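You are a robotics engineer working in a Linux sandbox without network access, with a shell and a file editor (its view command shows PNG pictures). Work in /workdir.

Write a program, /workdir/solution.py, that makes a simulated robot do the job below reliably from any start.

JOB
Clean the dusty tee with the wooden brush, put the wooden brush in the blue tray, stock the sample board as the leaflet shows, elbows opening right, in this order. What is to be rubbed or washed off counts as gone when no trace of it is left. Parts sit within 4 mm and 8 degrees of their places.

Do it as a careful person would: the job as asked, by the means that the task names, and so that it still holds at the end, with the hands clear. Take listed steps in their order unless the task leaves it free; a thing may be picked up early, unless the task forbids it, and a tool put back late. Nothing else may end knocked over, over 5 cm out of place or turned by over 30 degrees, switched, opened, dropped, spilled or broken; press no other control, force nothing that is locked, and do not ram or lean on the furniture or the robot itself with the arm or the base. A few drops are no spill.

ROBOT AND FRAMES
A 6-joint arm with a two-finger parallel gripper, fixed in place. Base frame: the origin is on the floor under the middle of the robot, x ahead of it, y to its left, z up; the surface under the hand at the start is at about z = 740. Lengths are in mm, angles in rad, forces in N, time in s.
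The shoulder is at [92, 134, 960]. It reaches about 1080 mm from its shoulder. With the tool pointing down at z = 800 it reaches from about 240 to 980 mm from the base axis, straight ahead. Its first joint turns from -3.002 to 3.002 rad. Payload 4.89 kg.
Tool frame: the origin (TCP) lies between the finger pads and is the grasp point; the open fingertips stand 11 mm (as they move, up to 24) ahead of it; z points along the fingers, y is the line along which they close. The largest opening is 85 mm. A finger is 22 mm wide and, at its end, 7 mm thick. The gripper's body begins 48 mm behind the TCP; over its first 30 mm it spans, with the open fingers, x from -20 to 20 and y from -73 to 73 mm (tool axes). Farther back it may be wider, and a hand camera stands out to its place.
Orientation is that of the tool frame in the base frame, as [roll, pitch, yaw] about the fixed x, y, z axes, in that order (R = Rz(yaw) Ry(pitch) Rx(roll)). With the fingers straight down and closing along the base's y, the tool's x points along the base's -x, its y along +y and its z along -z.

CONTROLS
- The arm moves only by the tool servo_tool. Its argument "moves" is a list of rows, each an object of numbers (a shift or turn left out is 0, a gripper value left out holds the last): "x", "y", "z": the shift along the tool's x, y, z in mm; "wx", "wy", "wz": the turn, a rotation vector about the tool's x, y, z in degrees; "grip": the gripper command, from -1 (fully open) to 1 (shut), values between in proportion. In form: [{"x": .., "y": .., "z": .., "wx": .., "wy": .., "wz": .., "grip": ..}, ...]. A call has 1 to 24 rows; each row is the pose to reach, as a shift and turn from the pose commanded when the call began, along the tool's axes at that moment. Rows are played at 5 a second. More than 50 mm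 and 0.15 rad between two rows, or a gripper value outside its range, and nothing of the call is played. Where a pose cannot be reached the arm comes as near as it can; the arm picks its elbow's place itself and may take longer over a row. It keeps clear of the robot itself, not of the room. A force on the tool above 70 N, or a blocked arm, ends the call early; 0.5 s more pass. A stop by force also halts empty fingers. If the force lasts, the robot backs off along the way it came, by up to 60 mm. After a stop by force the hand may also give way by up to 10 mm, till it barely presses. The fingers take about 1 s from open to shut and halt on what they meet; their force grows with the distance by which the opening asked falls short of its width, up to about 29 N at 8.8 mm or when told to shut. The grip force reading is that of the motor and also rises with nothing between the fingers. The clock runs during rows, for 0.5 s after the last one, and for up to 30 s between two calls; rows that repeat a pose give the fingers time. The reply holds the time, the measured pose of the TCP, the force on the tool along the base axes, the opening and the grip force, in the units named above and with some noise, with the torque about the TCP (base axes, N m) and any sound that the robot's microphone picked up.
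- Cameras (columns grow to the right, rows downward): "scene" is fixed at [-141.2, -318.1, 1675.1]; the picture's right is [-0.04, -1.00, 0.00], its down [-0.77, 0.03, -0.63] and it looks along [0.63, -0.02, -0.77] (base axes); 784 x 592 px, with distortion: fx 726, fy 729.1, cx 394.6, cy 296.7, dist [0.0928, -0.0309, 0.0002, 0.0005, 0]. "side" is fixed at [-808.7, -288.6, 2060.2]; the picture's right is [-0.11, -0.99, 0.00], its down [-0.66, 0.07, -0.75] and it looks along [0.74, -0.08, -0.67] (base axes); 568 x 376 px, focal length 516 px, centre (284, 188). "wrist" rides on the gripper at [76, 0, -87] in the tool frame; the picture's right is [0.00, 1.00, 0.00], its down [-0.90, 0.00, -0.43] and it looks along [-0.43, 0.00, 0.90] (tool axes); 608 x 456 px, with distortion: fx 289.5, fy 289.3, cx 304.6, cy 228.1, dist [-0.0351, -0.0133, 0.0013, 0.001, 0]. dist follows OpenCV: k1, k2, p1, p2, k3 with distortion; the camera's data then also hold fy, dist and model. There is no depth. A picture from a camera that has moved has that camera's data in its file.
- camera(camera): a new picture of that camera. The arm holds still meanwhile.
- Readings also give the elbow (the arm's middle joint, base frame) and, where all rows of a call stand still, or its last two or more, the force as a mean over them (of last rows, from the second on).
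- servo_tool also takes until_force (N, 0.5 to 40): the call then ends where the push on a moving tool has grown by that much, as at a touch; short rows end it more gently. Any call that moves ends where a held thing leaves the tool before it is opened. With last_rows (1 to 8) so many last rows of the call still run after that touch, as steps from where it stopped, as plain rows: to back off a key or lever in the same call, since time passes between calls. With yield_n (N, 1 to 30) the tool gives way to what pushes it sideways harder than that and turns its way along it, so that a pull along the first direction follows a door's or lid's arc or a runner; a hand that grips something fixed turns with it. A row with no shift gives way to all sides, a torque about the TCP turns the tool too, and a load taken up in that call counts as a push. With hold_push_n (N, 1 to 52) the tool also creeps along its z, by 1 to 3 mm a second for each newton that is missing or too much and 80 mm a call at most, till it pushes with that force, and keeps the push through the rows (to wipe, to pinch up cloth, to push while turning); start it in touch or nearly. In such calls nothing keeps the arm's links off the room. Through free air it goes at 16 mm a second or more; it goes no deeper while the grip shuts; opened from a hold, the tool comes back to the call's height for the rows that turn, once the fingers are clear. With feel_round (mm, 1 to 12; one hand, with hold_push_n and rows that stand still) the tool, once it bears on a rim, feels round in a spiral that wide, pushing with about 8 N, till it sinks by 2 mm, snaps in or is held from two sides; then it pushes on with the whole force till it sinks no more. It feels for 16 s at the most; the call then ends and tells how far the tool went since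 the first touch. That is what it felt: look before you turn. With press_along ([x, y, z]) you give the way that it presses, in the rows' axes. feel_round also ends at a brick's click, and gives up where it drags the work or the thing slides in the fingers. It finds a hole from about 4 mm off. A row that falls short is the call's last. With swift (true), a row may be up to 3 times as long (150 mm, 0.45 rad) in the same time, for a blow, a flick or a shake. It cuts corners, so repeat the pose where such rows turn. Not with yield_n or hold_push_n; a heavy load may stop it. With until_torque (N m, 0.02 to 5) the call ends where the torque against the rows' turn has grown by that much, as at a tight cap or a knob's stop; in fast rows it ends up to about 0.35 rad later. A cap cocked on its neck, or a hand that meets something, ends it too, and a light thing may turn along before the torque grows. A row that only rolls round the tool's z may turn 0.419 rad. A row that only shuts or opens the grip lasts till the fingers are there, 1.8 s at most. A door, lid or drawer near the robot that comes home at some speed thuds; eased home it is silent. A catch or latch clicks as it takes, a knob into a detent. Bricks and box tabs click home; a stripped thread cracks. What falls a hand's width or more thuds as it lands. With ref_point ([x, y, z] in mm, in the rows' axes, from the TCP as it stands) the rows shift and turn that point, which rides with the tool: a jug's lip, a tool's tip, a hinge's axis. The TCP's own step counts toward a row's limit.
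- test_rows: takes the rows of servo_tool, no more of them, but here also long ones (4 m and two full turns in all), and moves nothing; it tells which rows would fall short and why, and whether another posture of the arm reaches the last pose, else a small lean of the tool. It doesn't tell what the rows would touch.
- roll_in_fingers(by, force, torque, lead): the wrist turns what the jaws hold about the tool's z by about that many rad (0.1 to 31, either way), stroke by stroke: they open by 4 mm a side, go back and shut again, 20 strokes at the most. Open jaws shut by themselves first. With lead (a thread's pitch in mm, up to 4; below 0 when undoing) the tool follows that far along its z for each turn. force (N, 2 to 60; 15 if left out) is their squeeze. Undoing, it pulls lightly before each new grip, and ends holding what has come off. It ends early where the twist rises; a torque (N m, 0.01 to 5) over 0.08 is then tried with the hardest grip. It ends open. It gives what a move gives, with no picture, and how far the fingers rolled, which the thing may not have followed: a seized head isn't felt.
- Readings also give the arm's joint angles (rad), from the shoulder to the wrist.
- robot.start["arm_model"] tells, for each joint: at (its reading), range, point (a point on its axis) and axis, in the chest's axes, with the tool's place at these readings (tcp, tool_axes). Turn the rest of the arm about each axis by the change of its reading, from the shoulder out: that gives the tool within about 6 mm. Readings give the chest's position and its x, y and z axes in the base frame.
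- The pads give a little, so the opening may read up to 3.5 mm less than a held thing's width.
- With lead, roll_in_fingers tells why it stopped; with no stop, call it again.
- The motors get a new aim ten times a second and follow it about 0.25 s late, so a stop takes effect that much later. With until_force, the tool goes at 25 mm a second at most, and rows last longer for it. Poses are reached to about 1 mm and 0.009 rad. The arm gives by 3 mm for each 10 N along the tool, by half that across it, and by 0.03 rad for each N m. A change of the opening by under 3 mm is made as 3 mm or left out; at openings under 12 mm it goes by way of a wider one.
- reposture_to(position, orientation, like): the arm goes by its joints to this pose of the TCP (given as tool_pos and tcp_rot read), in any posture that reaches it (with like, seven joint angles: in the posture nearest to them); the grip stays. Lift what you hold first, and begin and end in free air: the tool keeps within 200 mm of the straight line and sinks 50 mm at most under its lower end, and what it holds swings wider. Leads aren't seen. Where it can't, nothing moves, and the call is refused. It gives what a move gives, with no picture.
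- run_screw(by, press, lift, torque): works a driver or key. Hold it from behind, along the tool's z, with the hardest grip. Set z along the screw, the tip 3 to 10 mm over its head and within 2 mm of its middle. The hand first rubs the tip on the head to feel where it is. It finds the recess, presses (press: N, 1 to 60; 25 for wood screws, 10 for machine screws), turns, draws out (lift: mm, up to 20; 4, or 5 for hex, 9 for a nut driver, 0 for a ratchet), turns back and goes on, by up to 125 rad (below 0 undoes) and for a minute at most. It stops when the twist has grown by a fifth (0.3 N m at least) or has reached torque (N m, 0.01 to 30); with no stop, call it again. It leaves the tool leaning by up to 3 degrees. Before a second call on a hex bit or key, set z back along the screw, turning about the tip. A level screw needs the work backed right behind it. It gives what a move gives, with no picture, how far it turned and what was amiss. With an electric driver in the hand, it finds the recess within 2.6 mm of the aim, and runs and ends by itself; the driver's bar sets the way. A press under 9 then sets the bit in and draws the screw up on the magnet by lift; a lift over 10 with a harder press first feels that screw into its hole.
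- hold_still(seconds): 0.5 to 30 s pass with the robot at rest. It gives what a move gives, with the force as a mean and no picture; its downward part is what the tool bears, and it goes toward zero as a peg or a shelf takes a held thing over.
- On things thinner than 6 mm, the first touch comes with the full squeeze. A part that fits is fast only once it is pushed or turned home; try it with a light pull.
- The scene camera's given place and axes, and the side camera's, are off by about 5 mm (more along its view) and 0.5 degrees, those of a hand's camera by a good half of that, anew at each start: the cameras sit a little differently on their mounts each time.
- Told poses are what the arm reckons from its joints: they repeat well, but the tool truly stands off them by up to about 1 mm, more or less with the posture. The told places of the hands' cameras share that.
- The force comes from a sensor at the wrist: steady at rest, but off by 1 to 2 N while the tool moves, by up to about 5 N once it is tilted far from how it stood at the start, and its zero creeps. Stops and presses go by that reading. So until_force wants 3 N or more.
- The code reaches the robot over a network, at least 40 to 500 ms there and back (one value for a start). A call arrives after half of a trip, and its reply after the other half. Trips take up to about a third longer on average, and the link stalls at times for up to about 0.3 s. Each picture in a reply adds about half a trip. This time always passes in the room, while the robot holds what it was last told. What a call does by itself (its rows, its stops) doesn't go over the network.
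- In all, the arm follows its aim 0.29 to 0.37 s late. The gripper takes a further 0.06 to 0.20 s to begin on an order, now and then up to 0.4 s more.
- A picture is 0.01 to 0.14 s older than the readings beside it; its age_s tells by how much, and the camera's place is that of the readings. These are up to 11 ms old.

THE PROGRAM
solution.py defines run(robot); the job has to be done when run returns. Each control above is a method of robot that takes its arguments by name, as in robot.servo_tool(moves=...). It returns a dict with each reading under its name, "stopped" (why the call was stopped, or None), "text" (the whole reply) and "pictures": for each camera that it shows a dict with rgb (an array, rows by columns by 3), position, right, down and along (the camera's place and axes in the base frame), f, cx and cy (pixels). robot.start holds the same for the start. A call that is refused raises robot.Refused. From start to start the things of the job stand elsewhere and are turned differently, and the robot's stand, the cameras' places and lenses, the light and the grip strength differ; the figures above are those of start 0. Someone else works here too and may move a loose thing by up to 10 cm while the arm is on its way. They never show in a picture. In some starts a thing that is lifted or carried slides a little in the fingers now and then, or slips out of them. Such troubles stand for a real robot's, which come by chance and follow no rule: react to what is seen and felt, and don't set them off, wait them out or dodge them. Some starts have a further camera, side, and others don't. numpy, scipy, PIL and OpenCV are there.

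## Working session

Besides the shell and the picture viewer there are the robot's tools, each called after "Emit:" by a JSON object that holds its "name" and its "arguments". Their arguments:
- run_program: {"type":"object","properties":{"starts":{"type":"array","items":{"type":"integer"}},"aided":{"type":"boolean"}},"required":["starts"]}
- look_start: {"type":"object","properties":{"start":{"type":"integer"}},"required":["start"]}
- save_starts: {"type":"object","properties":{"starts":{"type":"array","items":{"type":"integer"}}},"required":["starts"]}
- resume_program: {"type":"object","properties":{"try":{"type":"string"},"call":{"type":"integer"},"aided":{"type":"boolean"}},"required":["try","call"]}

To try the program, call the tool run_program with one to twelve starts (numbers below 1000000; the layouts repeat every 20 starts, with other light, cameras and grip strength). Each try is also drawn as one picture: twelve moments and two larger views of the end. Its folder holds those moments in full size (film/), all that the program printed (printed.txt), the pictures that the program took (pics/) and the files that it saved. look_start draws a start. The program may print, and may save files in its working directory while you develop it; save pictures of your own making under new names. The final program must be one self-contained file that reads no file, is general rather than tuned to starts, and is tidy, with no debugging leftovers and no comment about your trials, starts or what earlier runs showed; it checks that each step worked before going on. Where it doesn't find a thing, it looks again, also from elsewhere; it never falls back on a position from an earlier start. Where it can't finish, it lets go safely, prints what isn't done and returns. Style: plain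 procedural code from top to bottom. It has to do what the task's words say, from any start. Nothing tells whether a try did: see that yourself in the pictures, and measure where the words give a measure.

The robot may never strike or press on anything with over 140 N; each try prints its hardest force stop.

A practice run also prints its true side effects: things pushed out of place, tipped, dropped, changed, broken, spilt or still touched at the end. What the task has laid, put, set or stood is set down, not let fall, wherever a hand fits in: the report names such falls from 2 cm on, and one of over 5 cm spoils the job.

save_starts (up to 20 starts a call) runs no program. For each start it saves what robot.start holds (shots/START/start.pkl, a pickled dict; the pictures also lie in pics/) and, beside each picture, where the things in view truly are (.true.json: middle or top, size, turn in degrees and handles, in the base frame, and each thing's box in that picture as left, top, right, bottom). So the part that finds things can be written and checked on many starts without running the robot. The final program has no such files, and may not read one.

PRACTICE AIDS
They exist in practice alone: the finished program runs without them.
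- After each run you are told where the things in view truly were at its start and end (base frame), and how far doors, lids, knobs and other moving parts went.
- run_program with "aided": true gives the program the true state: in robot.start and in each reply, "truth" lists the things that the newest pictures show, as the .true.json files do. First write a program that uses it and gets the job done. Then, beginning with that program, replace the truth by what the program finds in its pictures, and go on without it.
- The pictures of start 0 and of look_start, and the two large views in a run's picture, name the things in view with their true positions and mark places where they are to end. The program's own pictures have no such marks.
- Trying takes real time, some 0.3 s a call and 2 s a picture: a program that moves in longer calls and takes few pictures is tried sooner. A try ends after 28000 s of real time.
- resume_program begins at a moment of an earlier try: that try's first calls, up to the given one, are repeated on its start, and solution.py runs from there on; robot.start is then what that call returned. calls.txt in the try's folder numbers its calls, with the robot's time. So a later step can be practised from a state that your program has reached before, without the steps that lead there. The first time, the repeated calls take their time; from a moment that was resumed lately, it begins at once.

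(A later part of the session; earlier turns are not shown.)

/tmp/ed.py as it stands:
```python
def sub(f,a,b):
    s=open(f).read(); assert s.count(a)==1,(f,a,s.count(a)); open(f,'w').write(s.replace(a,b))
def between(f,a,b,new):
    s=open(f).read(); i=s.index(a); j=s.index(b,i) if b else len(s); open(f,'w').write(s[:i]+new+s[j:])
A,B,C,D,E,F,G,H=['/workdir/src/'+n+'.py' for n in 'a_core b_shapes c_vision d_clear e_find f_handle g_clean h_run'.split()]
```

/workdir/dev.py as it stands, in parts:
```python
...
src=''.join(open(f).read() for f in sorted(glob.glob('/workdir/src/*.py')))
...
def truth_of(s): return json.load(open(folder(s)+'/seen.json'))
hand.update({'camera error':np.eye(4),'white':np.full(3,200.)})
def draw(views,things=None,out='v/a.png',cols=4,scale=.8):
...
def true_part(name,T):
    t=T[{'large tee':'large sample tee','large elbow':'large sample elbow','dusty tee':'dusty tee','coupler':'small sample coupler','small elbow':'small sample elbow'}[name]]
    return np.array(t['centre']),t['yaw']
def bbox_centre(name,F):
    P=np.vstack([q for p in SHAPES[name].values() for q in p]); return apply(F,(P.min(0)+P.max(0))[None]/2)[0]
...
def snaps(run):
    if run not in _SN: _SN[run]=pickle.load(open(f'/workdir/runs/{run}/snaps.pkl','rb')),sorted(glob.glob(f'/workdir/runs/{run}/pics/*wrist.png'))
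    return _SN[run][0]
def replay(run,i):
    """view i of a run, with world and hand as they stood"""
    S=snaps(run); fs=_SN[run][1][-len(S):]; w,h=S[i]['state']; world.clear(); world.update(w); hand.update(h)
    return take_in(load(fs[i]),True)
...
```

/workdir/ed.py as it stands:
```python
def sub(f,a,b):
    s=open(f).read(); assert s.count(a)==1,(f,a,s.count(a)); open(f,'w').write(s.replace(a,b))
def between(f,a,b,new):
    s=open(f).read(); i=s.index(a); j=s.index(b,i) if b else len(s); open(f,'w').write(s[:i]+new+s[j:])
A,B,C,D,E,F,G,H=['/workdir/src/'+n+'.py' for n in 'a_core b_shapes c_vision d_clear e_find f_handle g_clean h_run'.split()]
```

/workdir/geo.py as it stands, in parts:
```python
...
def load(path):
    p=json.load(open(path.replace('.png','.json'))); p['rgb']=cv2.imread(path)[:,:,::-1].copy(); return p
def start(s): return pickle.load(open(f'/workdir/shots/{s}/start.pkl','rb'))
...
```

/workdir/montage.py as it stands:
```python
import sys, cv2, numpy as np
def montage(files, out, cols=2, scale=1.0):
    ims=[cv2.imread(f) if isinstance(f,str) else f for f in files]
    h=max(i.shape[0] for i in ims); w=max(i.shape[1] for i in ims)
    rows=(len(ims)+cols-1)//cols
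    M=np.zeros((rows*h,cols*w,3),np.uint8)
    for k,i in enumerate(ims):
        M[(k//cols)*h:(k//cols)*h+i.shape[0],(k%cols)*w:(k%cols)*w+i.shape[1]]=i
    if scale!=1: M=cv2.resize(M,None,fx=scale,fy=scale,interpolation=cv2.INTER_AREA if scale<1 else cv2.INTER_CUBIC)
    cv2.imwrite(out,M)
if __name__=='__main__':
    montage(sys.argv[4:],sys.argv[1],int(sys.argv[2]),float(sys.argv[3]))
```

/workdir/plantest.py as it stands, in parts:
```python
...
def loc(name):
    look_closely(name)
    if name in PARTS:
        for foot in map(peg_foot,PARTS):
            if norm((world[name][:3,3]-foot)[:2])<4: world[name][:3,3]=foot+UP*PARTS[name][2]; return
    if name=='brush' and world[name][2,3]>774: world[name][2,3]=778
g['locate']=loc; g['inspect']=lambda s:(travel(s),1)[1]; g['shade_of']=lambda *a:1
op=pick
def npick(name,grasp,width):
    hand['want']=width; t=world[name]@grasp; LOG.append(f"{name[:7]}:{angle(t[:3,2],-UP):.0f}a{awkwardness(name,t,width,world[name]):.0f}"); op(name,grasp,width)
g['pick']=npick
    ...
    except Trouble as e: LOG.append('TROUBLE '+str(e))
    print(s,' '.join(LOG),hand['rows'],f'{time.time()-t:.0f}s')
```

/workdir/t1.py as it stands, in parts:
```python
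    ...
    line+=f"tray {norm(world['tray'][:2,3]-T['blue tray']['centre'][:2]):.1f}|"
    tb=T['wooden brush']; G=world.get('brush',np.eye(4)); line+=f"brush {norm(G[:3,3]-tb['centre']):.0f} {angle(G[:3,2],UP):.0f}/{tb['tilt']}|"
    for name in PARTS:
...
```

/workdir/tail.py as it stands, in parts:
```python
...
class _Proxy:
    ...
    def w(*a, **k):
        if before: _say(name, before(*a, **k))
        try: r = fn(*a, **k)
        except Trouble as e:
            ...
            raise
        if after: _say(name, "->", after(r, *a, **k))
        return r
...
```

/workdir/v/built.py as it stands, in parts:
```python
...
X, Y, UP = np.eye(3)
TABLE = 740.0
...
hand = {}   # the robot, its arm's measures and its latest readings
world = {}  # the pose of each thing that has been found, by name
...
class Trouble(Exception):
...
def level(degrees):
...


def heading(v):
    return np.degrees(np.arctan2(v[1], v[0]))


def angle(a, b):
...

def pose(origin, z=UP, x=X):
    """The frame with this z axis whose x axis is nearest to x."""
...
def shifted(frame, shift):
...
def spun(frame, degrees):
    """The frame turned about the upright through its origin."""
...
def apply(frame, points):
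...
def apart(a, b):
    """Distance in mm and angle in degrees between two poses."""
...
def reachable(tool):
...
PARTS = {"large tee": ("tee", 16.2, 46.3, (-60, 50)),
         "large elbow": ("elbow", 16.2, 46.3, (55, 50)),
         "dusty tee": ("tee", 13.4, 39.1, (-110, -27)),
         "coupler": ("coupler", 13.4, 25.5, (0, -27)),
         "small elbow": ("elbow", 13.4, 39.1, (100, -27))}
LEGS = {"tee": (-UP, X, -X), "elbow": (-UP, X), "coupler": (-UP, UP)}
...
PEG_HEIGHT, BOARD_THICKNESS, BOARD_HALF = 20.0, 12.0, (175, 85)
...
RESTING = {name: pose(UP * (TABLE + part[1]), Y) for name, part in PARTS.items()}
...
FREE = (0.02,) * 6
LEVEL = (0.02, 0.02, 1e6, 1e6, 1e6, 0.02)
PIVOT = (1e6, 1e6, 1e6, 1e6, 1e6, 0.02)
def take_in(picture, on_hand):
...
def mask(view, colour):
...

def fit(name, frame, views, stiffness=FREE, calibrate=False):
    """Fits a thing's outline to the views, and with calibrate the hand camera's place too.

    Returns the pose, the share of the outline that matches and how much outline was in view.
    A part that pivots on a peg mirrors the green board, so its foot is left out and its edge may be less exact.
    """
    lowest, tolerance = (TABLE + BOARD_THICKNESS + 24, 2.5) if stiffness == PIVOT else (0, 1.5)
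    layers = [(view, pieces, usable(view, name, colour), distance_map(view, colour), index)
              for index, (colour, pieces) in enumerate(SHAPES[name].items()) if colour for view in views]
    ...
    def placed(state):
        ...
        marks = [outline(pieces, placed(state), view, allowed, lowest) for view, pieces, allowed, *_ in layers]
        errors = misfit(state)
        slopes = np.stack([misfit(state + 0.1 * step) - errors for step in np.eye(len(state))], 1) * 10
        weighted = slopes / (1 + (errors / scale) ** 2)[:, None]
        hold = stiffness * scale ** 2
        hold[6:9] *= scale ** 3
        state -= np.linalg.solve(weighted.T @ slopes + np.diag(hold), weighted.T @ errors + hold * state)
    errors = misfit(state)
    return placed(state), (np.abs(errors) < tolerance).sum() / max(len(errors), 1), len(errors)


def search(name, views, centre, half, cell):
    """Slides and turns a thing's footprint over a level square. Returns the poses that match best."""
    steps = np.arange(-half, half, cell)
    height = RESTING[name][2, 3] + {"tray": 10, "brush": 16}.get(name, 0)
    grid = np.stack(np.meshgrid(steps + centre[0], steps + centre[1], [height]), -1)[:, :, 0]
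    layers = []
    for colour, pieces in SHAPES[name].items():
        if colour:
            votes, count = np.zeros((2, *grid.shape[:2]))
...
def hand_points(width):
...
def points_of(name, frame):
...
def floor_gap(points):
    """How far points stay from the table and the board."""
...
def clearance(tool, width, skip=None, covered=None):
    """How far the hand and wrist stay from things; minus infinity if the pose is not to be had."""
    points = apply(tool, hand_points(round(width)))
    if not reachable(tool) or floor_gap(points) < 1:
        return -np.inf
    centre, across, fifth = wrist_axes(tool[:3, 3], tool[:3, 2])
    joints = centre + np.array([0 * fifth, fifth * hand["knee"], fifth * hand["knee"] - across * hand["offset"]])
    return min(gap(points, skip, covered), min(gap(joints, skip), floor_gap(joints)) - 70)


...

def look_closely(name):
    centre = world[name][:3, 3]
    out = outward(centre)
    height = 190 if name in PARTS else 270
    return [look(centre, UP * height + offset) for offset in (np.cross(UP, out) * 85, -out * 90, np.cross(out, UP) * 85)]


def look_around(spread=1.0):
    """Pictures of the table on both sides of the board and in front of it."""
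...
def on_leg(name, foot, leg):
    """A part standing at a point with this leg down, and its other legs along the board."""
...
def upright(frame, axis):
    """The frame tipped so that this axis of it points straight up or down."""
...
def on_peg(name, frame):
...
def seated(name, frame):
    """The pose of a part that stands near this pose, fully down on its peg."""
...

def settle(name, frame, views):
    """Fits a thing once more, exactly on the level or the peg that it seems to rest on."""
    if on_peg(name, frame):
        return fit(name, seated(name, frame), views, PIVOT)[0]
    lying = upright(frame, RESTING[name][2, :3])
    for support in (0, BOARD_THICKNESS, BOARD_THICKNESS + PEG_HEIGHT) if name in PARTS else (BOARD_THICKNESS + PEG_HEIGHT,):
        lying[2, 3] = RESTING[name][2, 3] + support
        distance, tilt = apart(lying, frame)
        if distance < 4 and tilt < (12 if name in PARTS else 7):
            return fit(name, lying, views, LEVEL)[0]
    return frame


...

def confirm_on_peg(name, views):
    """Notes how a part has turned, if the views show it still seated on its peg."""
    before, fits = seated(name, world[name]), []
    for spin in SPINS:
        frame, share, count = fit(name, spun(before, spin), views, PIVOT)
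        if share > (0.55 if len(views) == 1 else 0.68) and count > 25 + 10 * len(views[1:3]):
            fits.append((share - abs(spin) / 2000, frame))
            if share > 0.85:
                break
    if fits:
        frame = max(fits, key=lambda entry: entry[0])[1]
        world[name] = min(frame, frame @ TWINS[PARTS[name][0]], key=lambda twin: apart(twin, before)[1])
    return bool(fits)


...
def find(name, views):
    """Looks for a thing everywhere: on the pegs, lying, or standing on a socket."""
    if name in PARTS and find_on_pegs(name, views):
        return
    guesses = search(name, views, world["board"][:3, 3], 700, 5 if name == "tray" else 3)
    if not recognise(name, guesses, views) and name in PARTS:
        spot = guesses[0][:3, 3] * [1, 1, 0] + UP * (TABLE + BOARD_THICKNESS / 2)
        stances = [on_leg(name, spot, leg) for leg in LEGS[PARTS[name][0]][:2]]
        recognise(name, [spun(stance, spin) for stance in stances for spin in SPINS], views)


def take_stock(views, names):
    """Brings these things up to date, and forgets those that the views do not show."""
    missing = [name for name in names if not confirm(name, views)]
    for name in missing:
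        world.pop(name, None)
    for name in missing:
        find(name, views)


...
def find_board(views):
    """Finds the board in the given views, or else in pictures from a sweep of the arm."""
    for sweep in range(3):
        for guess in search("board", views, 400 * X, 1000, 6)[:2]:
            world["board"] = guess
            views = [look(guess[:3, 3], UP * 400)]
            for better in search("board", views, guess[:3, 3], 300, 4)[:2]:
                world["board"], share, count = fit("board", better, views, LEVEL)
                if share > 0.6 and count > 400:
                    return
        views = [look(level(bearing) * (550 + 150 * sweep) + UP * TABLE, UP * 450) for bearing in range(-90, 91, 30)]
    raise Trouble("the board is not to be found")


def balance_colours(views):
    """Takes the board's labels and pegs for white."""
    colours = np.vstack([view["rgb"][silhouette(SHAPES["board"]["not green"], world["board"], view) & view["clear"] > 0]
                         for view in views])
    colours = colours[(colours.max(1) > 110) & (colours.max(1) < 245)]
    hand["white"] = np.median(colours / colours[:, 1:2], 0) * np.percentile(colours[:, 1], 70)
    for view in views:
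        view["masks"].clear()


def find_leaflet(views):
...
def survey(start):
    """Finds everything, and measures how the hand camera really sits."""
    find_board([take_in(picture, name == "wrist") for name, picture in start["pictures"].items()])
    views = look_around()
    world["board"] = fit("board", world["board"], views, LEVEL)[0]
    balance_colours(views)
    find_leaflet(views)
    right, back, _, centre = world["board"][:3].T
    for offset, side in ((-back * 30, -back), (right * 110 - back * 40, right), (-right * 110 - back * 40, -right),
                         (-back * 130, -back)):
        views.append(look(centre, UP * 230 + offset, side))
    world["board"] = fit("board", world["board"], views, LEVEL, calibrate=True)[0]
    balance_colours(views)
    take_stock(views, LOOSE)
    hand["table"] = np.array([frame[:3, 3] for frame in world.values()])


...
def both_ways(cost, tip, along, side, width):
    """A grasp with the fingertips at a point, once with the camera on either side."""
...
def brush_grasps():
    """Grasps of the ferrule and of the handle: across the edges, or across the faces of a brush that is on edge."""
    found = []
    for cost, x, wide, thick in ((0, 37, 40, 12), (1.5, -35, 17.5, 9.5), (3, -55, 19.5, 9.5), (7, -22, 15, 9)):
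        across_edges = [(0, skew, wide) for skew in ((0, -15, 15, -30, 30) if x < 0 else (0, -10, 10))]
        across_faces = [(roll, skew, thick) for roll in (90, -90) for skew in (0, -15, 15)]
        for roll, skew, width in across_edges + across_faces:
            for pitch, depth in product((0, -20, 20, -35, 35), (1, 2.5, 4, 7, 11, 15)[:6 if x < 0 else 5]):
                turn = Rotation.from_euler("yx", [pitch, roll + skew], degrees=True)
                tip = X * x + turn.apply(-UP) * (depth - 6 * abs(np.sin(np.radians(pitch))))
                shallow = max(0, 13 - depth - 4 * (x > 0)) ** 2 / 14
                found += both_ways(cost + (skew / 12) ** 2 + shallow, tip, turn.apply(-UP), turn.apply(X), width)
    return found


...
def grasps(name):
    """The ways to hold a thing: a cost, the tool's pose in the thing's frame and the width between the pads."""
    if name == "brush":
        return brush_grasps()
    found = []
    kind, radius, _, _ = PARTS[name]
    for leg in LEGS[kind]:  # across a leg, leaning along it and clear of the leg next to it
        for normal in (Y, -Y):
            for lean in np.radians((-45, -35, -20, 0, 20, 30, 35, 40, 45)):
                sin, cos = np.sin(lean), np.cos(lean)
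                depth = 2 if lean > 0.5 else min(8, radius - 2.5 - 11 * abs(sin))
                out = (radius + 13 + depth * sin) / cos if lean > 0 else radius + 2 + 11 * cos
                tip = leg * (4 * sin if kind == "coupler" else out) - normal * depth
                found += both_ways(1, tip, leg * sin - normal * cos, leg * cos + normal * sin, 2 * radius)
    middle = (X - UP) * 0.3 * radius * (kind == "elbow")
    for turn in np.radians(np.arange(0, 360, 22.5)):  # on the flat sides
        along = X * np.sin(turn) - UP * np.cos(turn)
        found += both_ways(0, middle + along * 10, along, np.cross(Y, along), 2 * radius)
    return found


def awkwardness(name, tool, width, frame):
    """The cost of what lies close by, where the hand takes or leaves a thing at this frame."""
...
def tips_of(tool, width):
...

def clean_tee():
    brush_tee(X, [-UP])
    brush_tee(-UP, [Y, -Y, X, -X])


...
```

View /workdir/v/a.png

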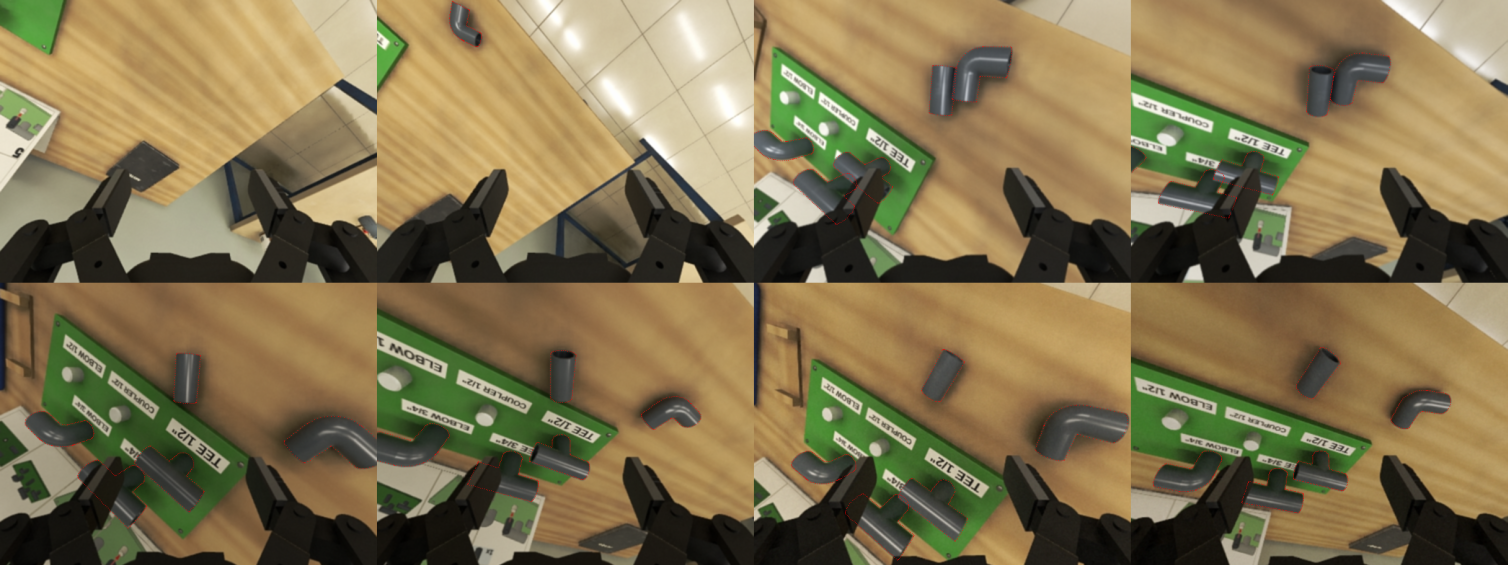

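```bash
cd /workdir && cat > /tmp/q.py <<'E'
from dev import *
r='053_start139'; S=snaps(r); print(len(S),[s['tags'][2:4] for s in S][:8])
V=[replay(r,i) for i in range(1,7)]; replay(r,7); print(hand['white'])
board=world['board']
gs=search("leaflet", V, board[:3, 3] + board[:3, 1] * 170, 260, 3)
for g in gs:
    g=g if g[:3, 1] @ board[:3, 1] > 0 else spun(g, 180)
    f,sh,c=fit('leaflet',g,V,LEVEL); print(g[:3,3].round(),heading(g[:3,0]).round(),f[:3,3].round(),heading(f[:3,0]).round(),sh,c)
f=fit('leaflet',gs[0] if gs[0][:3, 1] @ board[:3, 1] > 0 else spun(gs[0], 180),V,LEVEL)[0]
ims=draw([V[0],V[2],V[3],V[5]],{'leaflet':f},None)+[cv2.cvtColor(mask(V[i],'plain')*255,cv2.COLOR_GRAY2BGR) for i in (0,2,3,5)]
r='053_start131'; S=snaps(r)
for k in (3,2,1):
    v=replay(r,len(S)-k); ims+=draw([v],{'dusty tee':world['dusty tee']},None)
print(world['dusty tee'].round(2))
v=replay(r,len(S)-24); ims+=draw([v],{'dusty tee':world['dusty tee']},None)
montage(ims,'v/a.png',4,.62)
E
python /tmp/q.py; grep -o '"sample board leaflet.\{0,200\}' runs/040_start19/seen.json | head -2; python -c "
import json;print(json.load(open('/workdir/runs/040_start19/seen.json')).get('sample board leaflet'))"
```

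```text
19 [['find_board', 'survey'], ['look_around', 'survey'], ['look_around', 'survey'], ['look_around', 'survey'], ['look_around', 'survey'], ['look_around', 'survey'], ['look_around', 'survey'], ['look_around', 'find_leaflet']]
[207.54915 211.62106 195.06606]
[ 782. -552.  740.] -147.0 [ 778. -541.  740.] -147.0 0.48833333333333334 600
[ 806. -525.  740.] -148.0 [ 778. -541.  740.] -147.0 0.4867109634551495 602
[ 749. -573.  740.] -147.0 [ 768. -547.  740.] -147.0 0.4242928452579035 601
[ 842. -513.  740.] -147.0 [ 835. -504.  740.] -148.0 0.3560732113144759 601
[[ 7.50000e-01  6.50000e-01  9.00000e-02  6.46640e+02]
 [-6.60000e-01  7.50000e-01  7.00000e-02 -1.03734e+03]
 [-3.00000e-02 -1.10000e-01  9.90000e-01  7.80670e+02]
 [ 0.00000e+00  0.00000e+00  0.00000e+00  1.00000e+00]]
"sample board leaflet": {"name": "sample board leaflet", "centre": [833.0, -613.0, 873.0], "size": [420.0, 193.0, 265.0], "yaw": -146.0, "tilt": 0, "foot_top_z": [740.0, 1005.0]}, "notebook": {"name": "notebook", "centre"
{'name': 'sample board leaflet', 'centre': [833.0, -613.0, 873.0], 'size': [420.0, 193.0, 265.0], 'yaw': -146.0, 'tilt': 0, 'foot_top_z': [740.0, 1005.0]}
```

View /workdir/v/a.png

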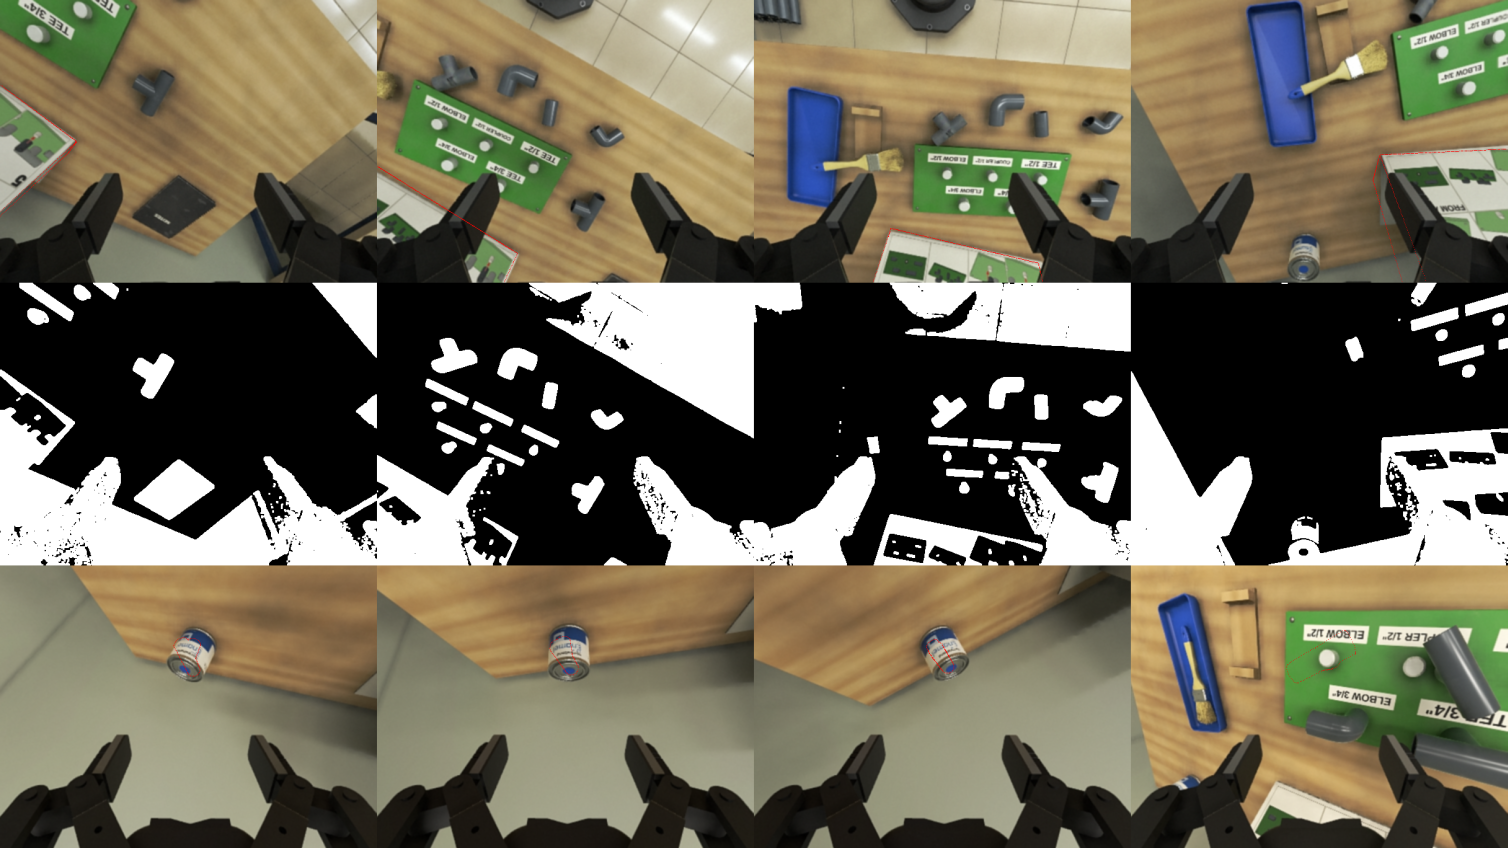

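```bash
cd /workdir && for s in 132 134 135 137 131; do echo == $s; grep -B3 -E "TROUBLE.*(not properly|in the way)" runs/053_start$s/log.txt | grep -E "pick |TROUBLE|feel" | cut -c1-110 | head -9; done; for s in 134 135 137 132; do grep -B6 -E "TROUBLE.*(not properly)" runs/053_start$s/log.txt | grep -E "locate|FAULT" | cut -c1-110; done
cat > t19.py <<'E'
from dev import *
import dev
g=dev.__dict__
exec(src[src.index('def fit('):src.index('def search(')].replace('return placed(state), (np.abs(errors) < tolerance).sum() / max(len(errors), 1), len(errors)','return placed(state), [round(float((np.abs(errors) < t).mean()),2) for t in (1.5,3,4.5)], len(errors)').replace('def fit(','def fit2('),g)
for d in sorted(glob.glob('runs/05[013]_*'))[int(sys.argv[1])::2]:
    r=d[5:]; V=[replay(r,i) for i in range(1,7)]; replay(r,7); world.pop('leaflet',None); board=world['board']; out=[]
    T=truth_of(int(r.split('start')[1])%20)['sample board leaflet']; c=np.array(T['centre'])*[1,1,0]-level(T['yaw']+90)*96.5
    gs=[x if x[:3, 1] @ board[:3, 1] > 0 else spun(x, 180) for x in search("leaflet", V, board[:3, 3] + board[:3, 1] * 170, 260, 3)]
    for cal in (0,1):
        if cal: world['board']=fit('board',board,V,LEVEL,calibrate=True)[0]
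        R=[fit2('leaflet',x,V,LEVEL) for x in gs[:4 if cal else 1]]
        out.append(' '.join(f"{norm((f[:3,3]-c)[:2]):.0f}:{'/'.join(str(int(q*100)) for q in sh)}" for f,sh,n in R))
    print(r,' | '.join(out),flush=True)
E
(python t19.py 0 > /tmp/a.txt &) ; python t19.py 1; sleep 8; cat /tmp/a.txt
```

```text
== 132
[211 c107 p38] pick brush tilt 3 w 40
[222 c111 p39] feel -> left 0.5 F [-0.3, 0.2, 0.4]
[224 c112 p39] TROUBLE in pick the brush is not properly in the jaws
== 134
[344 c163 p64] pick brush tilt 5 w 17.5
[357 c167 p65] feel -> left 0.4 F [-0.6, 0.2, -0.3]
[359 c168 p65] TROUBLE in pick the brush is not properly in the jaws
[375 c177 p68] pick brush tilt 7 w 19.5
[388 c181 p69] feel -> left 0.1 F [-0.7, 0.0, -0.2]
[390 c182 p69] TROUBLE in pick the brush is not properly in the jaws
[478 c228 p85] pick brush tilt 3 w 17.5
[490 c232 p86] feel -> left 0.9 F [0.0, 0.7, 0.6]
[492 c233 p86] TROUBLE in pick the brush is not properly in the jaws
== 135
[390 c181 p45] pick brush tilt 4 w 40
[400 c185 p46] feel -> left 11.1 F [0.1, -0.1, 0.9]
[401 c186 p46] TROUBLE in pick the brush is not properly in the jaws
== 137
[672 c362 p119] feel -> left 8.4 F [-0.2, 0.3, 2.1]
[674 c363 p119] TROUBLE in pick the brush is not properly in the jaws
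== 131
[840 c429 p139] feel -> left 20.4 F [0.3, -0.3, 1.1]
[846 c432 p139] feel -> left 21.0 F [0.0, -0.8, 0.3]
[846 c432 p139] TROUBLE in put something is in the way of the brush
[344 c163 p64] locate -> brush [674.0, -311.7, 758.6] x-128.7 up[0.01, 0.08, 1.0]
[375 c177 p68] locate -> brush [675.8, -313.1, 759.2] x-129.6 up[0.02, 0.12, 0.99]
[478 c228 p85] locate -> brush [674.4, -346.7, 758.3] x160.5 up[0.0, 0.04, 1.0]
[390 c181 p45] locate -> brush [616.2, -509.1, 752.8] x89.1 up[0.06, 0.02, 1.0]
[662 c358 p118] locate -> brush [596.7, -549.7, 753.6] x82.3 up[0.07, -0.03, 1.0]
[211 c107 p38] locate -> brush [787.0, -499.3, 752.9] x62.3 up[0.05, 0.19, 0.98]Traceback (most recent call last):
  File "/workdir/t19.py", line 11, in <module>
    R=[fit2('leaflet',x,V,LEVEL) for x in gs[:4 if cal else 1]]
       ^^^^
NameError: name 'fit2' is not defined. Did you mean: 'fit'?
Traceback (most recent call last):
  File "/workdir/t19.py", line 11, in <module>
    R=[fit2('leaflet',x,V,LEVEL) for x in gs[:4 if cal else 1]]
       ^^^^
NameError: name 'fit2' is not defined. Did you mean: 'fit'?
```

```bash
cd /workdir && sed -i 's/R=\[fit2(/R=[dev.fit2(/' t19.py; (python t19.py 0 > /tmp/a.txt &) ; python t19.py 1; sleep 8; cat /tmp/a.txt
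cat > /tmp/q.py <<'E'
from dev import *
for r,c in (('053_start134',168),('053_start134',182),('053_start134',233),('053_start132',112),('053_start135',186),('053_start137',363)):
    S=pickle.load(open(f'runs/{r}/states.pkl','rb')); w,h=S[c-1]; w2,h2=S[c]
    print(r,'tips z',tips_of(h['pose'],h2['width'])[2].round(1),'width',h['width'],'->',h2['width'],'in brush',apply(inv(w['brush']),tips_of(h['pose'],h2['width'])[None]).round(1))
E
python /tmp/q.py
```

```text
050_start105 4:68/85/88 | 8:82/86/89 14:73/77/79 7:78/84/88 30:62/66/69
050_start108 6:82/98/98 | 3:96/97/98 14:78/80/81 5:87/96/97 78:46/70/76
050_start111 12:92/98/100 | 7:94/98/100 16:77/81/88 6:94/98/100 38:87/88/88
050_start113 5:71/83/88 | 7:75/82/87 8:76/82/86 16:72/76/80 30:69/71/72
050_start115 3:79/84/86 | 5:78/83/85 13:74/77/83 8:77/81/84 24:73/76/79
050_start123 6:80/91/92 | 5:89/91/92 6:88/89/90 10:76/81/83 31:66/69/71
051_start121 6:79/84/89 | 12:85/88/90 9:78/84/89 12:86/90/92 42:63/65/68
051_start124 6:87/90/91 | 6:87/89/91 12:76/79/82 13:80/84/88 33:73/74/76
051_start126 8:82/99/100 | 6:99/100/100 27:80/83/85 9:91/96/99 49:73/75/78
051_start128 3:62/90/97 | 4:95/96/97 4:95/97/97 36:76/78/80 77:55/73/78
051_start130 7:89/90/90 | 6:87/88/90 8:87/89/91 25:71/74/76 41:68/72/74
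053_start132 6:76/89/92 | 11:87/89/91 13:85/89/91 46:78/81/85 47:78/79/81
053_start134 3:56/78/85 | 7:76/82/83 19:66/71/73 11:80/84/88 40:63/66/69
053_start136 6:79/85/89 | 7:80/85/89 13:65/69/73 11:72/78/83 72:62/65/68
053_start138 1:81/94/98 | 6:93/97/98 12:71/79/81 6:92/97/98 36:72/75/77
053_start143 12:77/92/92 | 7:90/91/92 5:89/90/90 14:74/76/78 36:64/66/69
050_start100 5:82/88/89 | 4:87/89/90 20:78/82/85 9:80/84/88 86:71/74/77
050_start107 4:87/89/90 | 5:87/90/91 6:76/86/90 35:80/82/84 83:63/79/81
050_start110 0:89/89/90 | 5:87/88/90 5:87/88/90 20:71/74/78 36:68/70/73
050_start112 17:69/89/92 | 10:87/89/92 10:85/88/92 52:79/83/87 33:76/78/80
050_start114 12:72/85/88 | 9:81/84/88 16:70/73/76 49:80/84/89 32:67/70/73
050_start117 12:71/81/84 | 14:77/80/83 4:90/90/91 33:72/76/79 12:79/81/90
051_start120 5:90/95/97 | 5:92/95/97 26:78/80/82 5:92/95/97 86:72/75/78
051_start122 10:66/86/88 | 6:84/87/89 15:74/77/81 9:79/83/87 27:68/71/73
051_start125 13:67/75/89 | 8:81/85/88 13:68/72/74 9:76/86/89 27:62/66/69
051_start127 2:84/89/90 | 4:88/89/89 34:79/82/84 7:76/84/91 62:76/79/82
051_start129 10:87/95/97 | 6:95/96/97 6:94/96/97 9:85/87/92 45:77/79/81
053_start131 8:80/93/99 | 8:97/98/100 11:88/91/95 7:96/99/100 41:88/89/89
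053_start133 3:77/84/88 | 4:72/81/87 8:76/82/88 17:72/75/79 64:57/59/60
053_start135 9:80/83/88 | 7:79/83/86 11:73/77/86 10:77/81/85 21:73/77/80
053_start137 198:12/24/31 | 179:9/20/28 256:36/39/42 180:8/18/26 263:32/56/71
053_start139 8:49/70/84 | 4:89/92/94 3:89/92/94 18:79/82/85 56:69/72/74
053_start134 tips z 757.2 width 30.8 -> 0.0 in brush [[-34.8   0.2  -1.1]]
053_start134 tips z 757.4 width 32.5 -> 0.0 in brush [[-55.    0.1  -1. ]]
053_start134 tips z 757.1 width 30.8 -> 0.0 in brush [[-35.1   0.8  -1.1]]
053_start132 tips z 751.5 width 53.2 -> 0.0 in brush [[36.8 -1.  -3.1]]
053_start135 tips z 753.4 width 53.2 -> 0.0 in brush [[36.2 -0.2 -1.7]]
053_start137 tips z 756.1 width 53.1 -> 0.0 in brush [[37.  -0.9 -0.3]]
```

```bash
cd /workdir && cat > /tmp/q.py <<'E'
from dev import *
r='053_start134'; S=pickle.load(open(f'runs/{r}/states.pkl','rb')); w,h=S[163]; world.update(w); hand.update(h); F=world['brush']; rows=[]
for c,g,wd in grasps('brush'):
    t=F@g
    if reachable(t) and angle(t[:3,2],-UP)<12:
        rows.append((c+awkwardness('brush',t,wd,F),c,wd,tips_of(g,wd).round(1),angle(t[:3,2],-UP).round(),floor_gap(apply(t,hand_points(round(wd)))).round(1),floor_gap(apply(t,hand_points(round(wd+13)))).round(1)))
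for x in sorted(rows,key=lambda x:x[0])[:6]: print(x)
for x in [x for x in rows if x[2]==17.5][:7]: print(x)
r='053_start137'; V=[replay(r,i) for i in range(1,7)]; replay(r,7); world.pop('leaflet',None); board=world['board']
gs=search("leaflet", V, board[:3, 3] + board[:3, 1] * 170, 260, 3); print(board.round(1),hand['white'])
ims=draw([V[0],V[2],V[3],V[5]],{'leaflet':gs[0],'board':board},None)+[cv2.cvtColor(mask(V[i],'plain')*255,cv2.COLOR_GRAY2BGR) for i in (0,2,3,5)]
montage(ims,'v/a.png',4,.62)
E
python /tmp/q.py; head -3 runs/053_start137/log.txt | cut -c1-400
```

```text
(9.375, 9.375, 17.5, array([-35. ,   0. ,  -2.5]), np.float64(5.0), np.float64(2.3), np.float64(2.5))
(9.375, 9.375, 17.5, array([-35. ,   0. ,  -2.5]), np.float64(5.0), np.float64(2.3), np.float64(2.5))
(10.875, 10.875, 19.5, array([-55. ,   0. ,  -2.5]), np.float64(5.0), np.float64(2.0), np.float64(2.3))
(10.875, 10.875, 19.5, array([-55. ,   0. ,  -2.5]), np.float64(5.0), np.float64(2.0), np.float64(2.3))
(11.785714285714286, 11.785714285714286, 17.5, array([-35.,   0.,  -1.]), np.float64(5.0), np.float64(3.8), np.float64(4.0))
(11.785714285714286, 11.785714285714286, 17.5, array([-35.,   0.,  -1.]), np.float64(5.0), np.float64(3.8), np.float64(4.0))
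(11.785714285714286, 11.785714285714286, 17.5, array([-35.,   0.,  -1.]), np.float64(5.0), np.float64(3.8), np.float64(4.0))
(11.785714285714286, 11.785714285714286, 17.5, array([-35.,   0.,  -1.]), np.float64(5.0), np.float64(3.8), np.float64(4.0))
(9.375, 9.375, 17.5, array([-35. ,   0. ,  -2.5]), np.float64(5.0), np.float64(2.3), np.float64(2.5))
(9.375, 9.375, 17.5, array([-35. ,   0. ,  -2.5]), np.float64(5.0), np.float64(2.3), np.float64(2.5))
(inf, 7.285714285714286, 17.5, array([-35.,   0.,  -4.]), np.float64(5.0), np.float64(0.8), np.float64(1.0))
(inf, 7.285714285714286, 17.5, array([-35.,   0.,  -4.]), np.float64(5.0), np.float64(0.8), np.float64(1.0))
(inf, 4.071428571428571, 17.5, array([-35.,   0.,  -7.]), np.float64(5.0), np.float64(-2.2), np.float64(-2.0))
[[-7.000e-01  7.000e-01  0.000e+00  6.971e+02]
 [-7.000e-01 -7.000e-01  0.000e+00 -3.502e+02]
 [ 0.000e+00 -0.000e+00  1.000e+00  7.520e+02]
 [ 0.000e+00  0.000e+00  0.000e+00  1.000e+00]] [200.37308 194.16345 170.05797]
[56 c35 p17] take_stock 
[56 c35 p17] take_stock -> ['board', 'leaflet', 'tray', 'brush', 'large tee', 'large elbow', 'dusty tee', 'small elbow', 'coupler']
[56 c35 p17] survey -> board [698.9, -344.6, 752.0] x-135.0 up[-0.0, -0.0, 1.0]; leaflet [787.0, -602.4, 740.0] x-135.0 up[0.0, -0.45, 0.89]; tray [402.7, -604.9, 740.0] x-51.0 up[-0.0, 0.0, 1.0]; brush [555.7, -515.6, 763.1] x3.1 up[-0.06, -0.05, 1.0]; large tee [845.4, -160.2, 756.2] x-74.5 up[0.0, -1.0, -0.0]; large elbow [591.8, -252.5, 756.2] x-131.1 up[0.0, -1.0, 0.0]; dusty tee [487.9, -324
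```

View /workdir/v/a.png

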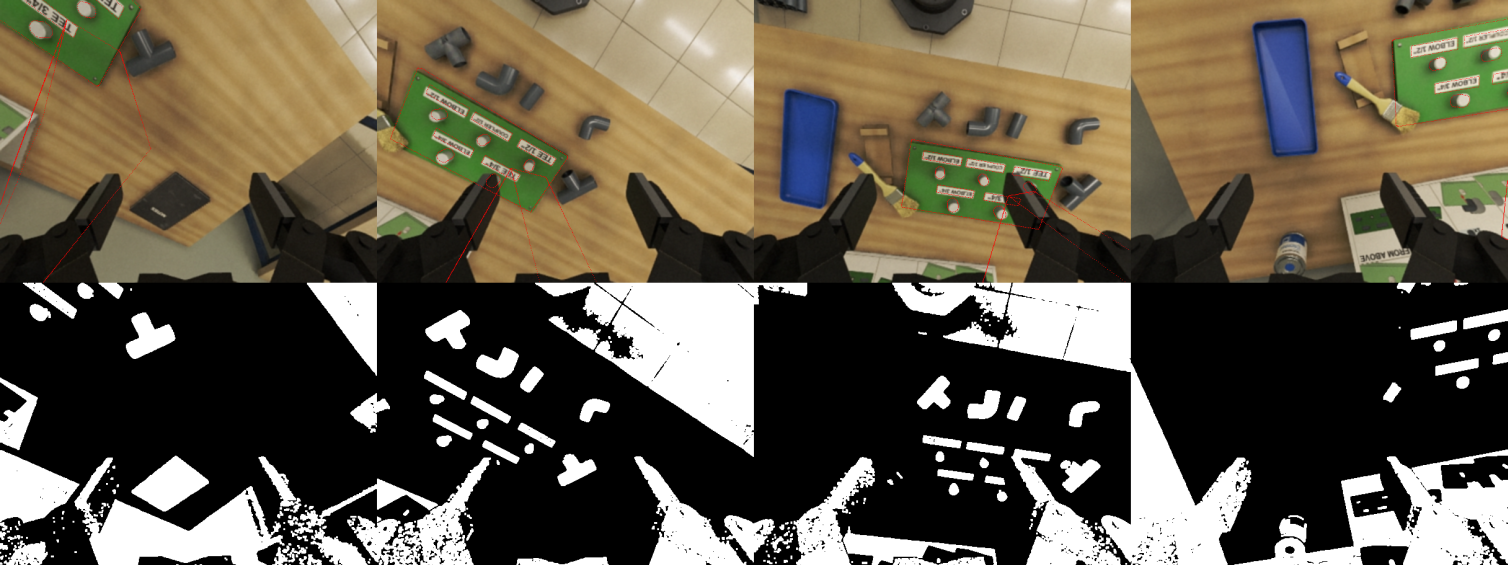

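```bash
cd /workdir && cat > /tmp/p1.py <<'E'
from ed import *
between(E,'def settle(','def confirm_on_peg','''def simplest(name, frame):
    """Of the frames in which a thing looks the same, the one that its grasps are listed for."""
    origin, z, x = frame[:3, 3], frame[:3, 2], frame[:3, 0]
    if name == "brush":
        return pose(origin, z * z[2], x)
    return pose(origin, z, np.cross(z, UP)) if name == "coupler" and abs(z[2]) < 0.7 else frame


def settle(name, frame, views):
    """Fits a thing once more, exactly on the peg or the level that it seems to rest on."""
    if on_peg(name, frame):
        return fit(name, seated(name, frame), views, PIVOT)[0]
    lying = upright(frame, RESTING[name][2, :3])
    for support in (0, BOARD_THICKNESS, BOARD_THICKNESS + PEG_HEIGHT):
        lying[2, 3] = RESTING[name][2, 3] + support
        distance, tilt = apart(lying, frame)
        borne = support > BOARD_THICKNESS or abs(floor_gap(points_of(name, lying))) < 0.5
        if borne and distance < 4 and tilt < 13 and (name != "brush" or abs(frame[2, 0]) < 0.06):
            return fit(name, lying, views, LEVEL)[0]
    return shifted(frame, UP * np.clip(-floor_gap(points_of(name, frame)), 0, 2))


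def recognise(name, guesses, views):
    """Fits a thing's outline from each guess, and notes the thing where it matches well."""
    fits = []
    for guess in guesses:
        frame, share, count = fit(name, guess, views, LEVEL if name in ("tray", "leaflet") else FREE)
        resting = name == "leaflet" or -6 < floor_gap(points_of(name, frame)) < 30
        if share > (0.7 if name in PARTS else 0.6) and count > 100 and resting:
            fits.append((share, frame))
            if share > 0.8:
                break
    if fits:
        world[name] = settle(name, simplest(name, max(fits, key=lambda entry: entry[0])[1]), views)
    return bool(fits)


''')
between(E,'    if not recognise(name, guesses, views) and name in PARTS:','def take_stock','''    if name in PARTS:
        spots = [guess[:3, 3] * [1, 1, 0] + UP * (TABLE + BOARD_THICKNESS / 2) for guess in guesses]
        guesses += [spun(on_leg(name, spot, leg), spin) for spot in spots for leg in LEGS[PARTS[name][0]][:2]
                    for spin in range(0, 360, 60)]
    recognise(name, guesses, views)


''')
sub(E,'''    """Finds the board in the given views, or else in pictures from a sweep of the arm."""''','''    """Finds the board in the given views, or else by a sweep of the arm. Returns a closer view of it."""''')
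sub(E,'''                if share > 0.6 and count > 400:
                    return
''','''                if share > 0.6 and count > 400:
                    return views
''')
sub(E,'''    find_board([take_in(picture, name == "wrist") for name, picture in start["pictures"].items()])
    views = look_around()
    world["board"] = fit("board", world["board"], views, LEVEL)[0]
    balance_colours(views)
    find_leaflet(views)
''','''    views = find_board([take_in(picture, name == "wrist") for name, picture in start["pictures"].items()])
    views += look_around()
    measure_board(views)
    find_leaflet(views)
''')
sub(E,'''    world["board"] = fit("board", world["board"], views, LEVEL, calibrate=True)[0]
    balance_colours(views)
    take_stock''','''    measure_board(views)
    take_stock''')
sub(E,'''def balance_colours(views):
    """Takes the board's labels and pegs for white."""
''','''def measure_board(views):
    """Fits the board together with how the hand camera really sits, and takes its labels and pegs for white."""
    world["board"] = fit("board", world["board"], views, LEVEL, calibrate=True)[0]
''')
sub(E,'''    """Finds everything, and measures how the hand camera really sits."""''','''    """Finds the board, the leaflet and the loose things."""''')
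sub(F,"(1, 2.5, 4, 7, 11, 15)[:6 if x < 0 else 5]","(4, 5, 7, 11, 15) if x < 0 else (4, 5, 7, 11)")
sub(D,"floor_gap(points) < 1:","floor_gap(points) < 0.5:")
sub(F,"    kind, radius, _, _ = PARTS[name]\n    for leg","    kind, radius, arm, _ = PARTS[name]\n    for leg")
sub(F,'''        found += both_ways(0, middle + along * 10, along, np.cross(Y, along), 2 * radius)
''','''        found += both_ways(0, middle + along * 10, along, np.cross(Y, along), 2 * radius)
    for along in (Y, -Y) if kind == "coupler" else ():  # end to end
        found += both_ways(10, along * 9, along, X, 2 * arm)
''')
E
python /tmp/p1.py && cat > t20.py <<'E'
# replays the survey of saved runs offline and compares with the truth
from dev import *
import dev
g=dev.__dict__
for d in sorted(glob.glob('runs/0'+sys.argv[2]+'_*'))[int(sys.argv[1])::2]:
    r=d[5:]; S=snaps(r); n=max(i for i,s in enumerate(S) if 'survey' in s['tags'])+1; V=[replay(r,i) for i in range(n)]; replay(r,1)
    hand['camera error']=np.eye(4); hand['white']=np.full(3,200.); T=truth_of(int(r.split('start')[1])%20); t=time.time(); it=iter(V[1:]); 
    g['find_board']=lambda v:[V[0]]; g['look']=lambda *a:next(it); g['take_in0']=1
    try: survey({'pictures':{}})
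    except (Trouble,StopIteration,RuntimeError) as e: print(r,'stop',repr(e),list(world),n)
    L=T['sample board leaflet']; c=np.array(L['centre'])*[1,1,0]-level(L['yaw']+90)*96.5
    out=[f"leaflet {norm((world['leaflet'][:3,3]-c)[:2]):.0f}"] if 'leaflet' in world else []
    out+=[f"{norm(bbox_centre(k,world[k])-true_part(k,T)[0]):.0f}" if k in world else 'MISSING' for k in PARTS]
    if 'brush' in world: out+=['brush',str((world['brush'][:3,3]-T['wooden brush']['centre']).round(1)),str(world['brush'][2,:3].round(2))]
    if 'tray' in world: out+=['tray',f"{norm((world['tray'][:3,3]-T['blue tray']['centre'])[:2]):.0f}"]
    print(r,n,*out,f'{time.time()-t:.0f}s',flush=True)
E
(python t20.py 0 '5[13]' > /tmp/a.txt 2>&1 &) ; python t20.py 1 '5[13]'; sleep 15; cat /tmp/a.txt
```

```text
051_start121 11 leaflet 7 1 1 1 1 1 brush [-1.   1.2  1. ] [ 0. -0.  1.] tray 0 7s
051_start124 11 leaflet 6 1 1 2 2 2 brush [-0.4 -2.1  0. ] [ 0.08 -0.13  0.99] tray 2 6s
051_start126 11 leaflet 5 1 1 1 1 2 brush [-0.3  0.3 -0.4] [ 0.03 -0.18  0.98] tray 1 6s
051_start128 11 leaflet 4 1 0 1 1 1 brush [-0.8 -0.   0.9] [-0.09 -0.05  0.99] tray 1 6s
051_start130 11 leaflet 4 1 1 1 1 1 brush [-1.1 -0.6  0.1] [0.2  0.02 0.98] tray 2 7s
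053_start132 11 leaflet 7 4 1 2 1 2 brush [1.2 2.2 3.1] [0.02 0.07 1.  ] tray 1 7s
053_start134 11 leaflet 10 1 2 1 1 1 brush [-0.5 -0.3 -0.4] [0.   0.02 1.  ] tray 1 7s
053_start136 11 leaflet 7 1 1 1 1 1 brush [ 1.  -0.3  0.7] [0.06 0.03 1.  ] tray 1 13s
053_start138 11 leaflet 5 1 1 0 1 1 brush [-0.1 -0.2 -0. ] [ 0. -0.  1.] tray 0 7s
053_start143 11 leaflet 5 1 3 1 1 1 brush [ 0.9 -0.4  1.2] [-0.15 -0.03  0.99] tray 1 14s
051_start120 11 leaflet 5 1 1 1 1 1 brush [ 0.3 -0.1 -0.7] [-0.12 -0.26  0.96] tray 0 7s
051_start122 11 leaflet 5 2 2 2 2 1 brush [-0.3  0.8  1.8] [-0.19 -0.11  0.97] tray 1 6s
051_start125 11 leaflet 7 2 3 2 2 1 brush [ 1.8 -0.2 -0.4] [-0.07 -0.42  0.9 ] tray 2 7s
051_start127 11 leaflet 4 1 2 2 1 2 brush [-1.   1.3  1.2] [-0.09  0.12  0.99] tray 2 6s
051_start129 11 leaflet 6 2 1 0 1 1 brush [-0.9 -0.3  0.1] [-0.08  0.12  0.99] tray 0 7s
053_start131 11 leaflet 8 1 1 1 1 3 brush [ 0.5 -1.3  0.1] [ 0.1  -0.1   0.99] tray 1 7s
053_start133 11 leaflet 6 4 1 1 1 2 brush [ 0.4  1.4 -0.6] [ 0.09 -0.58  0.81] tray 0 7s
053_start135 11 leaflet 6 1 2 2 1 1 brush [-0.4  1.2  0.9] [ 0.02 -0.02  1.  ] tray 1 19s
053_start137 17 leaflet 8 2 2 1 1 2 brush [1.7 0.  1.2] [-0.06 -0.05  1.  ] tray 1 7s
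053_start139 19 leaflet 3 1 1 1 1 1 brush [-0.3 -0.4  1.8] [ 0.03 -0.09  1.  ] tray 1 7s
```

```bash
cd /workdir && cat > /tmp/q.py <<'E'
from dev import *
r='053_start131'; S=snaps(r); n=len(S)
idx=[i for i,s in enumerate(S) if s['t']>1594]; print(len(idx))
for a,b in ((0,9),(9,15)):
    V=[replay(r,i) for i in idx[a:b]]; world.pop('dusty tee',None); t=time.time(); find('dusty tee',V); print(world.get('dusty tee',np.eye(4))[:3].round(2),time.time()-t)
out=[]
for d in sorted(glob.glob('runs/053_*'))[:7]:
    r=d[5:]; S=snaps(r)
    I=[i for i,s in enumerate(S) if 'look_closely' in s['tags'] and 'brush' in s['state'][0] and 'clean_tee' in s['tags'] and abs(s['state'][0]['brush'][2,3]-778)<3 and 'stand' not in s['tags']]
    for k in range(0,len(I)-2,3):
        if I[k+2]-I[k]==2:
            V=[replay(r,i) for i in I[k:k+3]]; f,sh,c=fit('brush',world['brush'],V)
            if sh>.6 and abs(f[2,3]-778)<5: out.append([f[2,3]-778,f[2,0],f[2,1],sh])
out=np.array(out); print(len(out),out.min(0).round(3),out.max(0).round(3),out.std(0).round(3))
E
python /tmp/q.py
```

```text
Traceback (most recent call last):
  File "/tmp/q.py", line 3, in <module>
    idx=[i for i,s in enumerate(S) if s['t']>1594]; print(len(idx))
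                                      ^^^^^^^^^^^
TypeError: '>' not supported between instances of 'NoneType' and 'int'
```

```bash
cd /workdir && sed -i "s/s\['t'\]>1594/s['call']>777/" /tmp/q.py && python /tmp/q.py
```

```text
24
[[1. 0. 0. 0.]
 [0. 1. 0. 0.]
 [0. 0. 1. 0.]] 4.820546388626099
[[1. 0. 0. 0.]
 [0. 1. 0. 0.]
 [0. 0. 1. 0.]] 3.447840690612793
35 [-0.913 -0.011 -0.11   0.872] [2.695 0.368 0.137 0.919] [0.694 0.06  0.06  0.012]
```

```bash
cd /workdir && cat > /tmp/q.py <<'E'
from dev import *
r='053_start131'; S=snaps(r)
idx=[i for i,s in enumerate(S) if s['call']>777]
for a,b in ((0,9),(9,15)):
    V=[replay(r,i) for i in idx[a:b]]; world.pop('dusty tee',None); name='dusty tee'
    print([g[:2,3].round().tolist() for g in search(name, V, world["board"][:3, 3], 700, 3)])
    T=pose([741,-408,791.1],UP,level(172))
    for st in (FREE,LEVEL,PIVOT): f,sh,c=fit(name,T,V,st); print(f[:3,3].round(1),round(sh,2),c)
draw(V[:6],{name:T},'v/a.png',6,.42)
E
python /tmp/q.py
```

```text
[[647.0, -1040.0], [419.0, -368.0], [122.0, -620.0], [791.0, -419.0]]
[ 741.6 -407.8  792.6] 0.84 413
[ 741.7 -407.5  791.1] 0.8 408
[ 741.  -408.   791.1] 0.89 266
[[1196.0, -290.0], [785.0, -422.0], [512.0, -278.0], [899.0, 109.0]]
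[ 742.4 -408.1  791.4] 0.84 399
[ 742.3 -408.1  791.1] 0.83 398
[ 741.  -408.   791.1] 0.92 290
```

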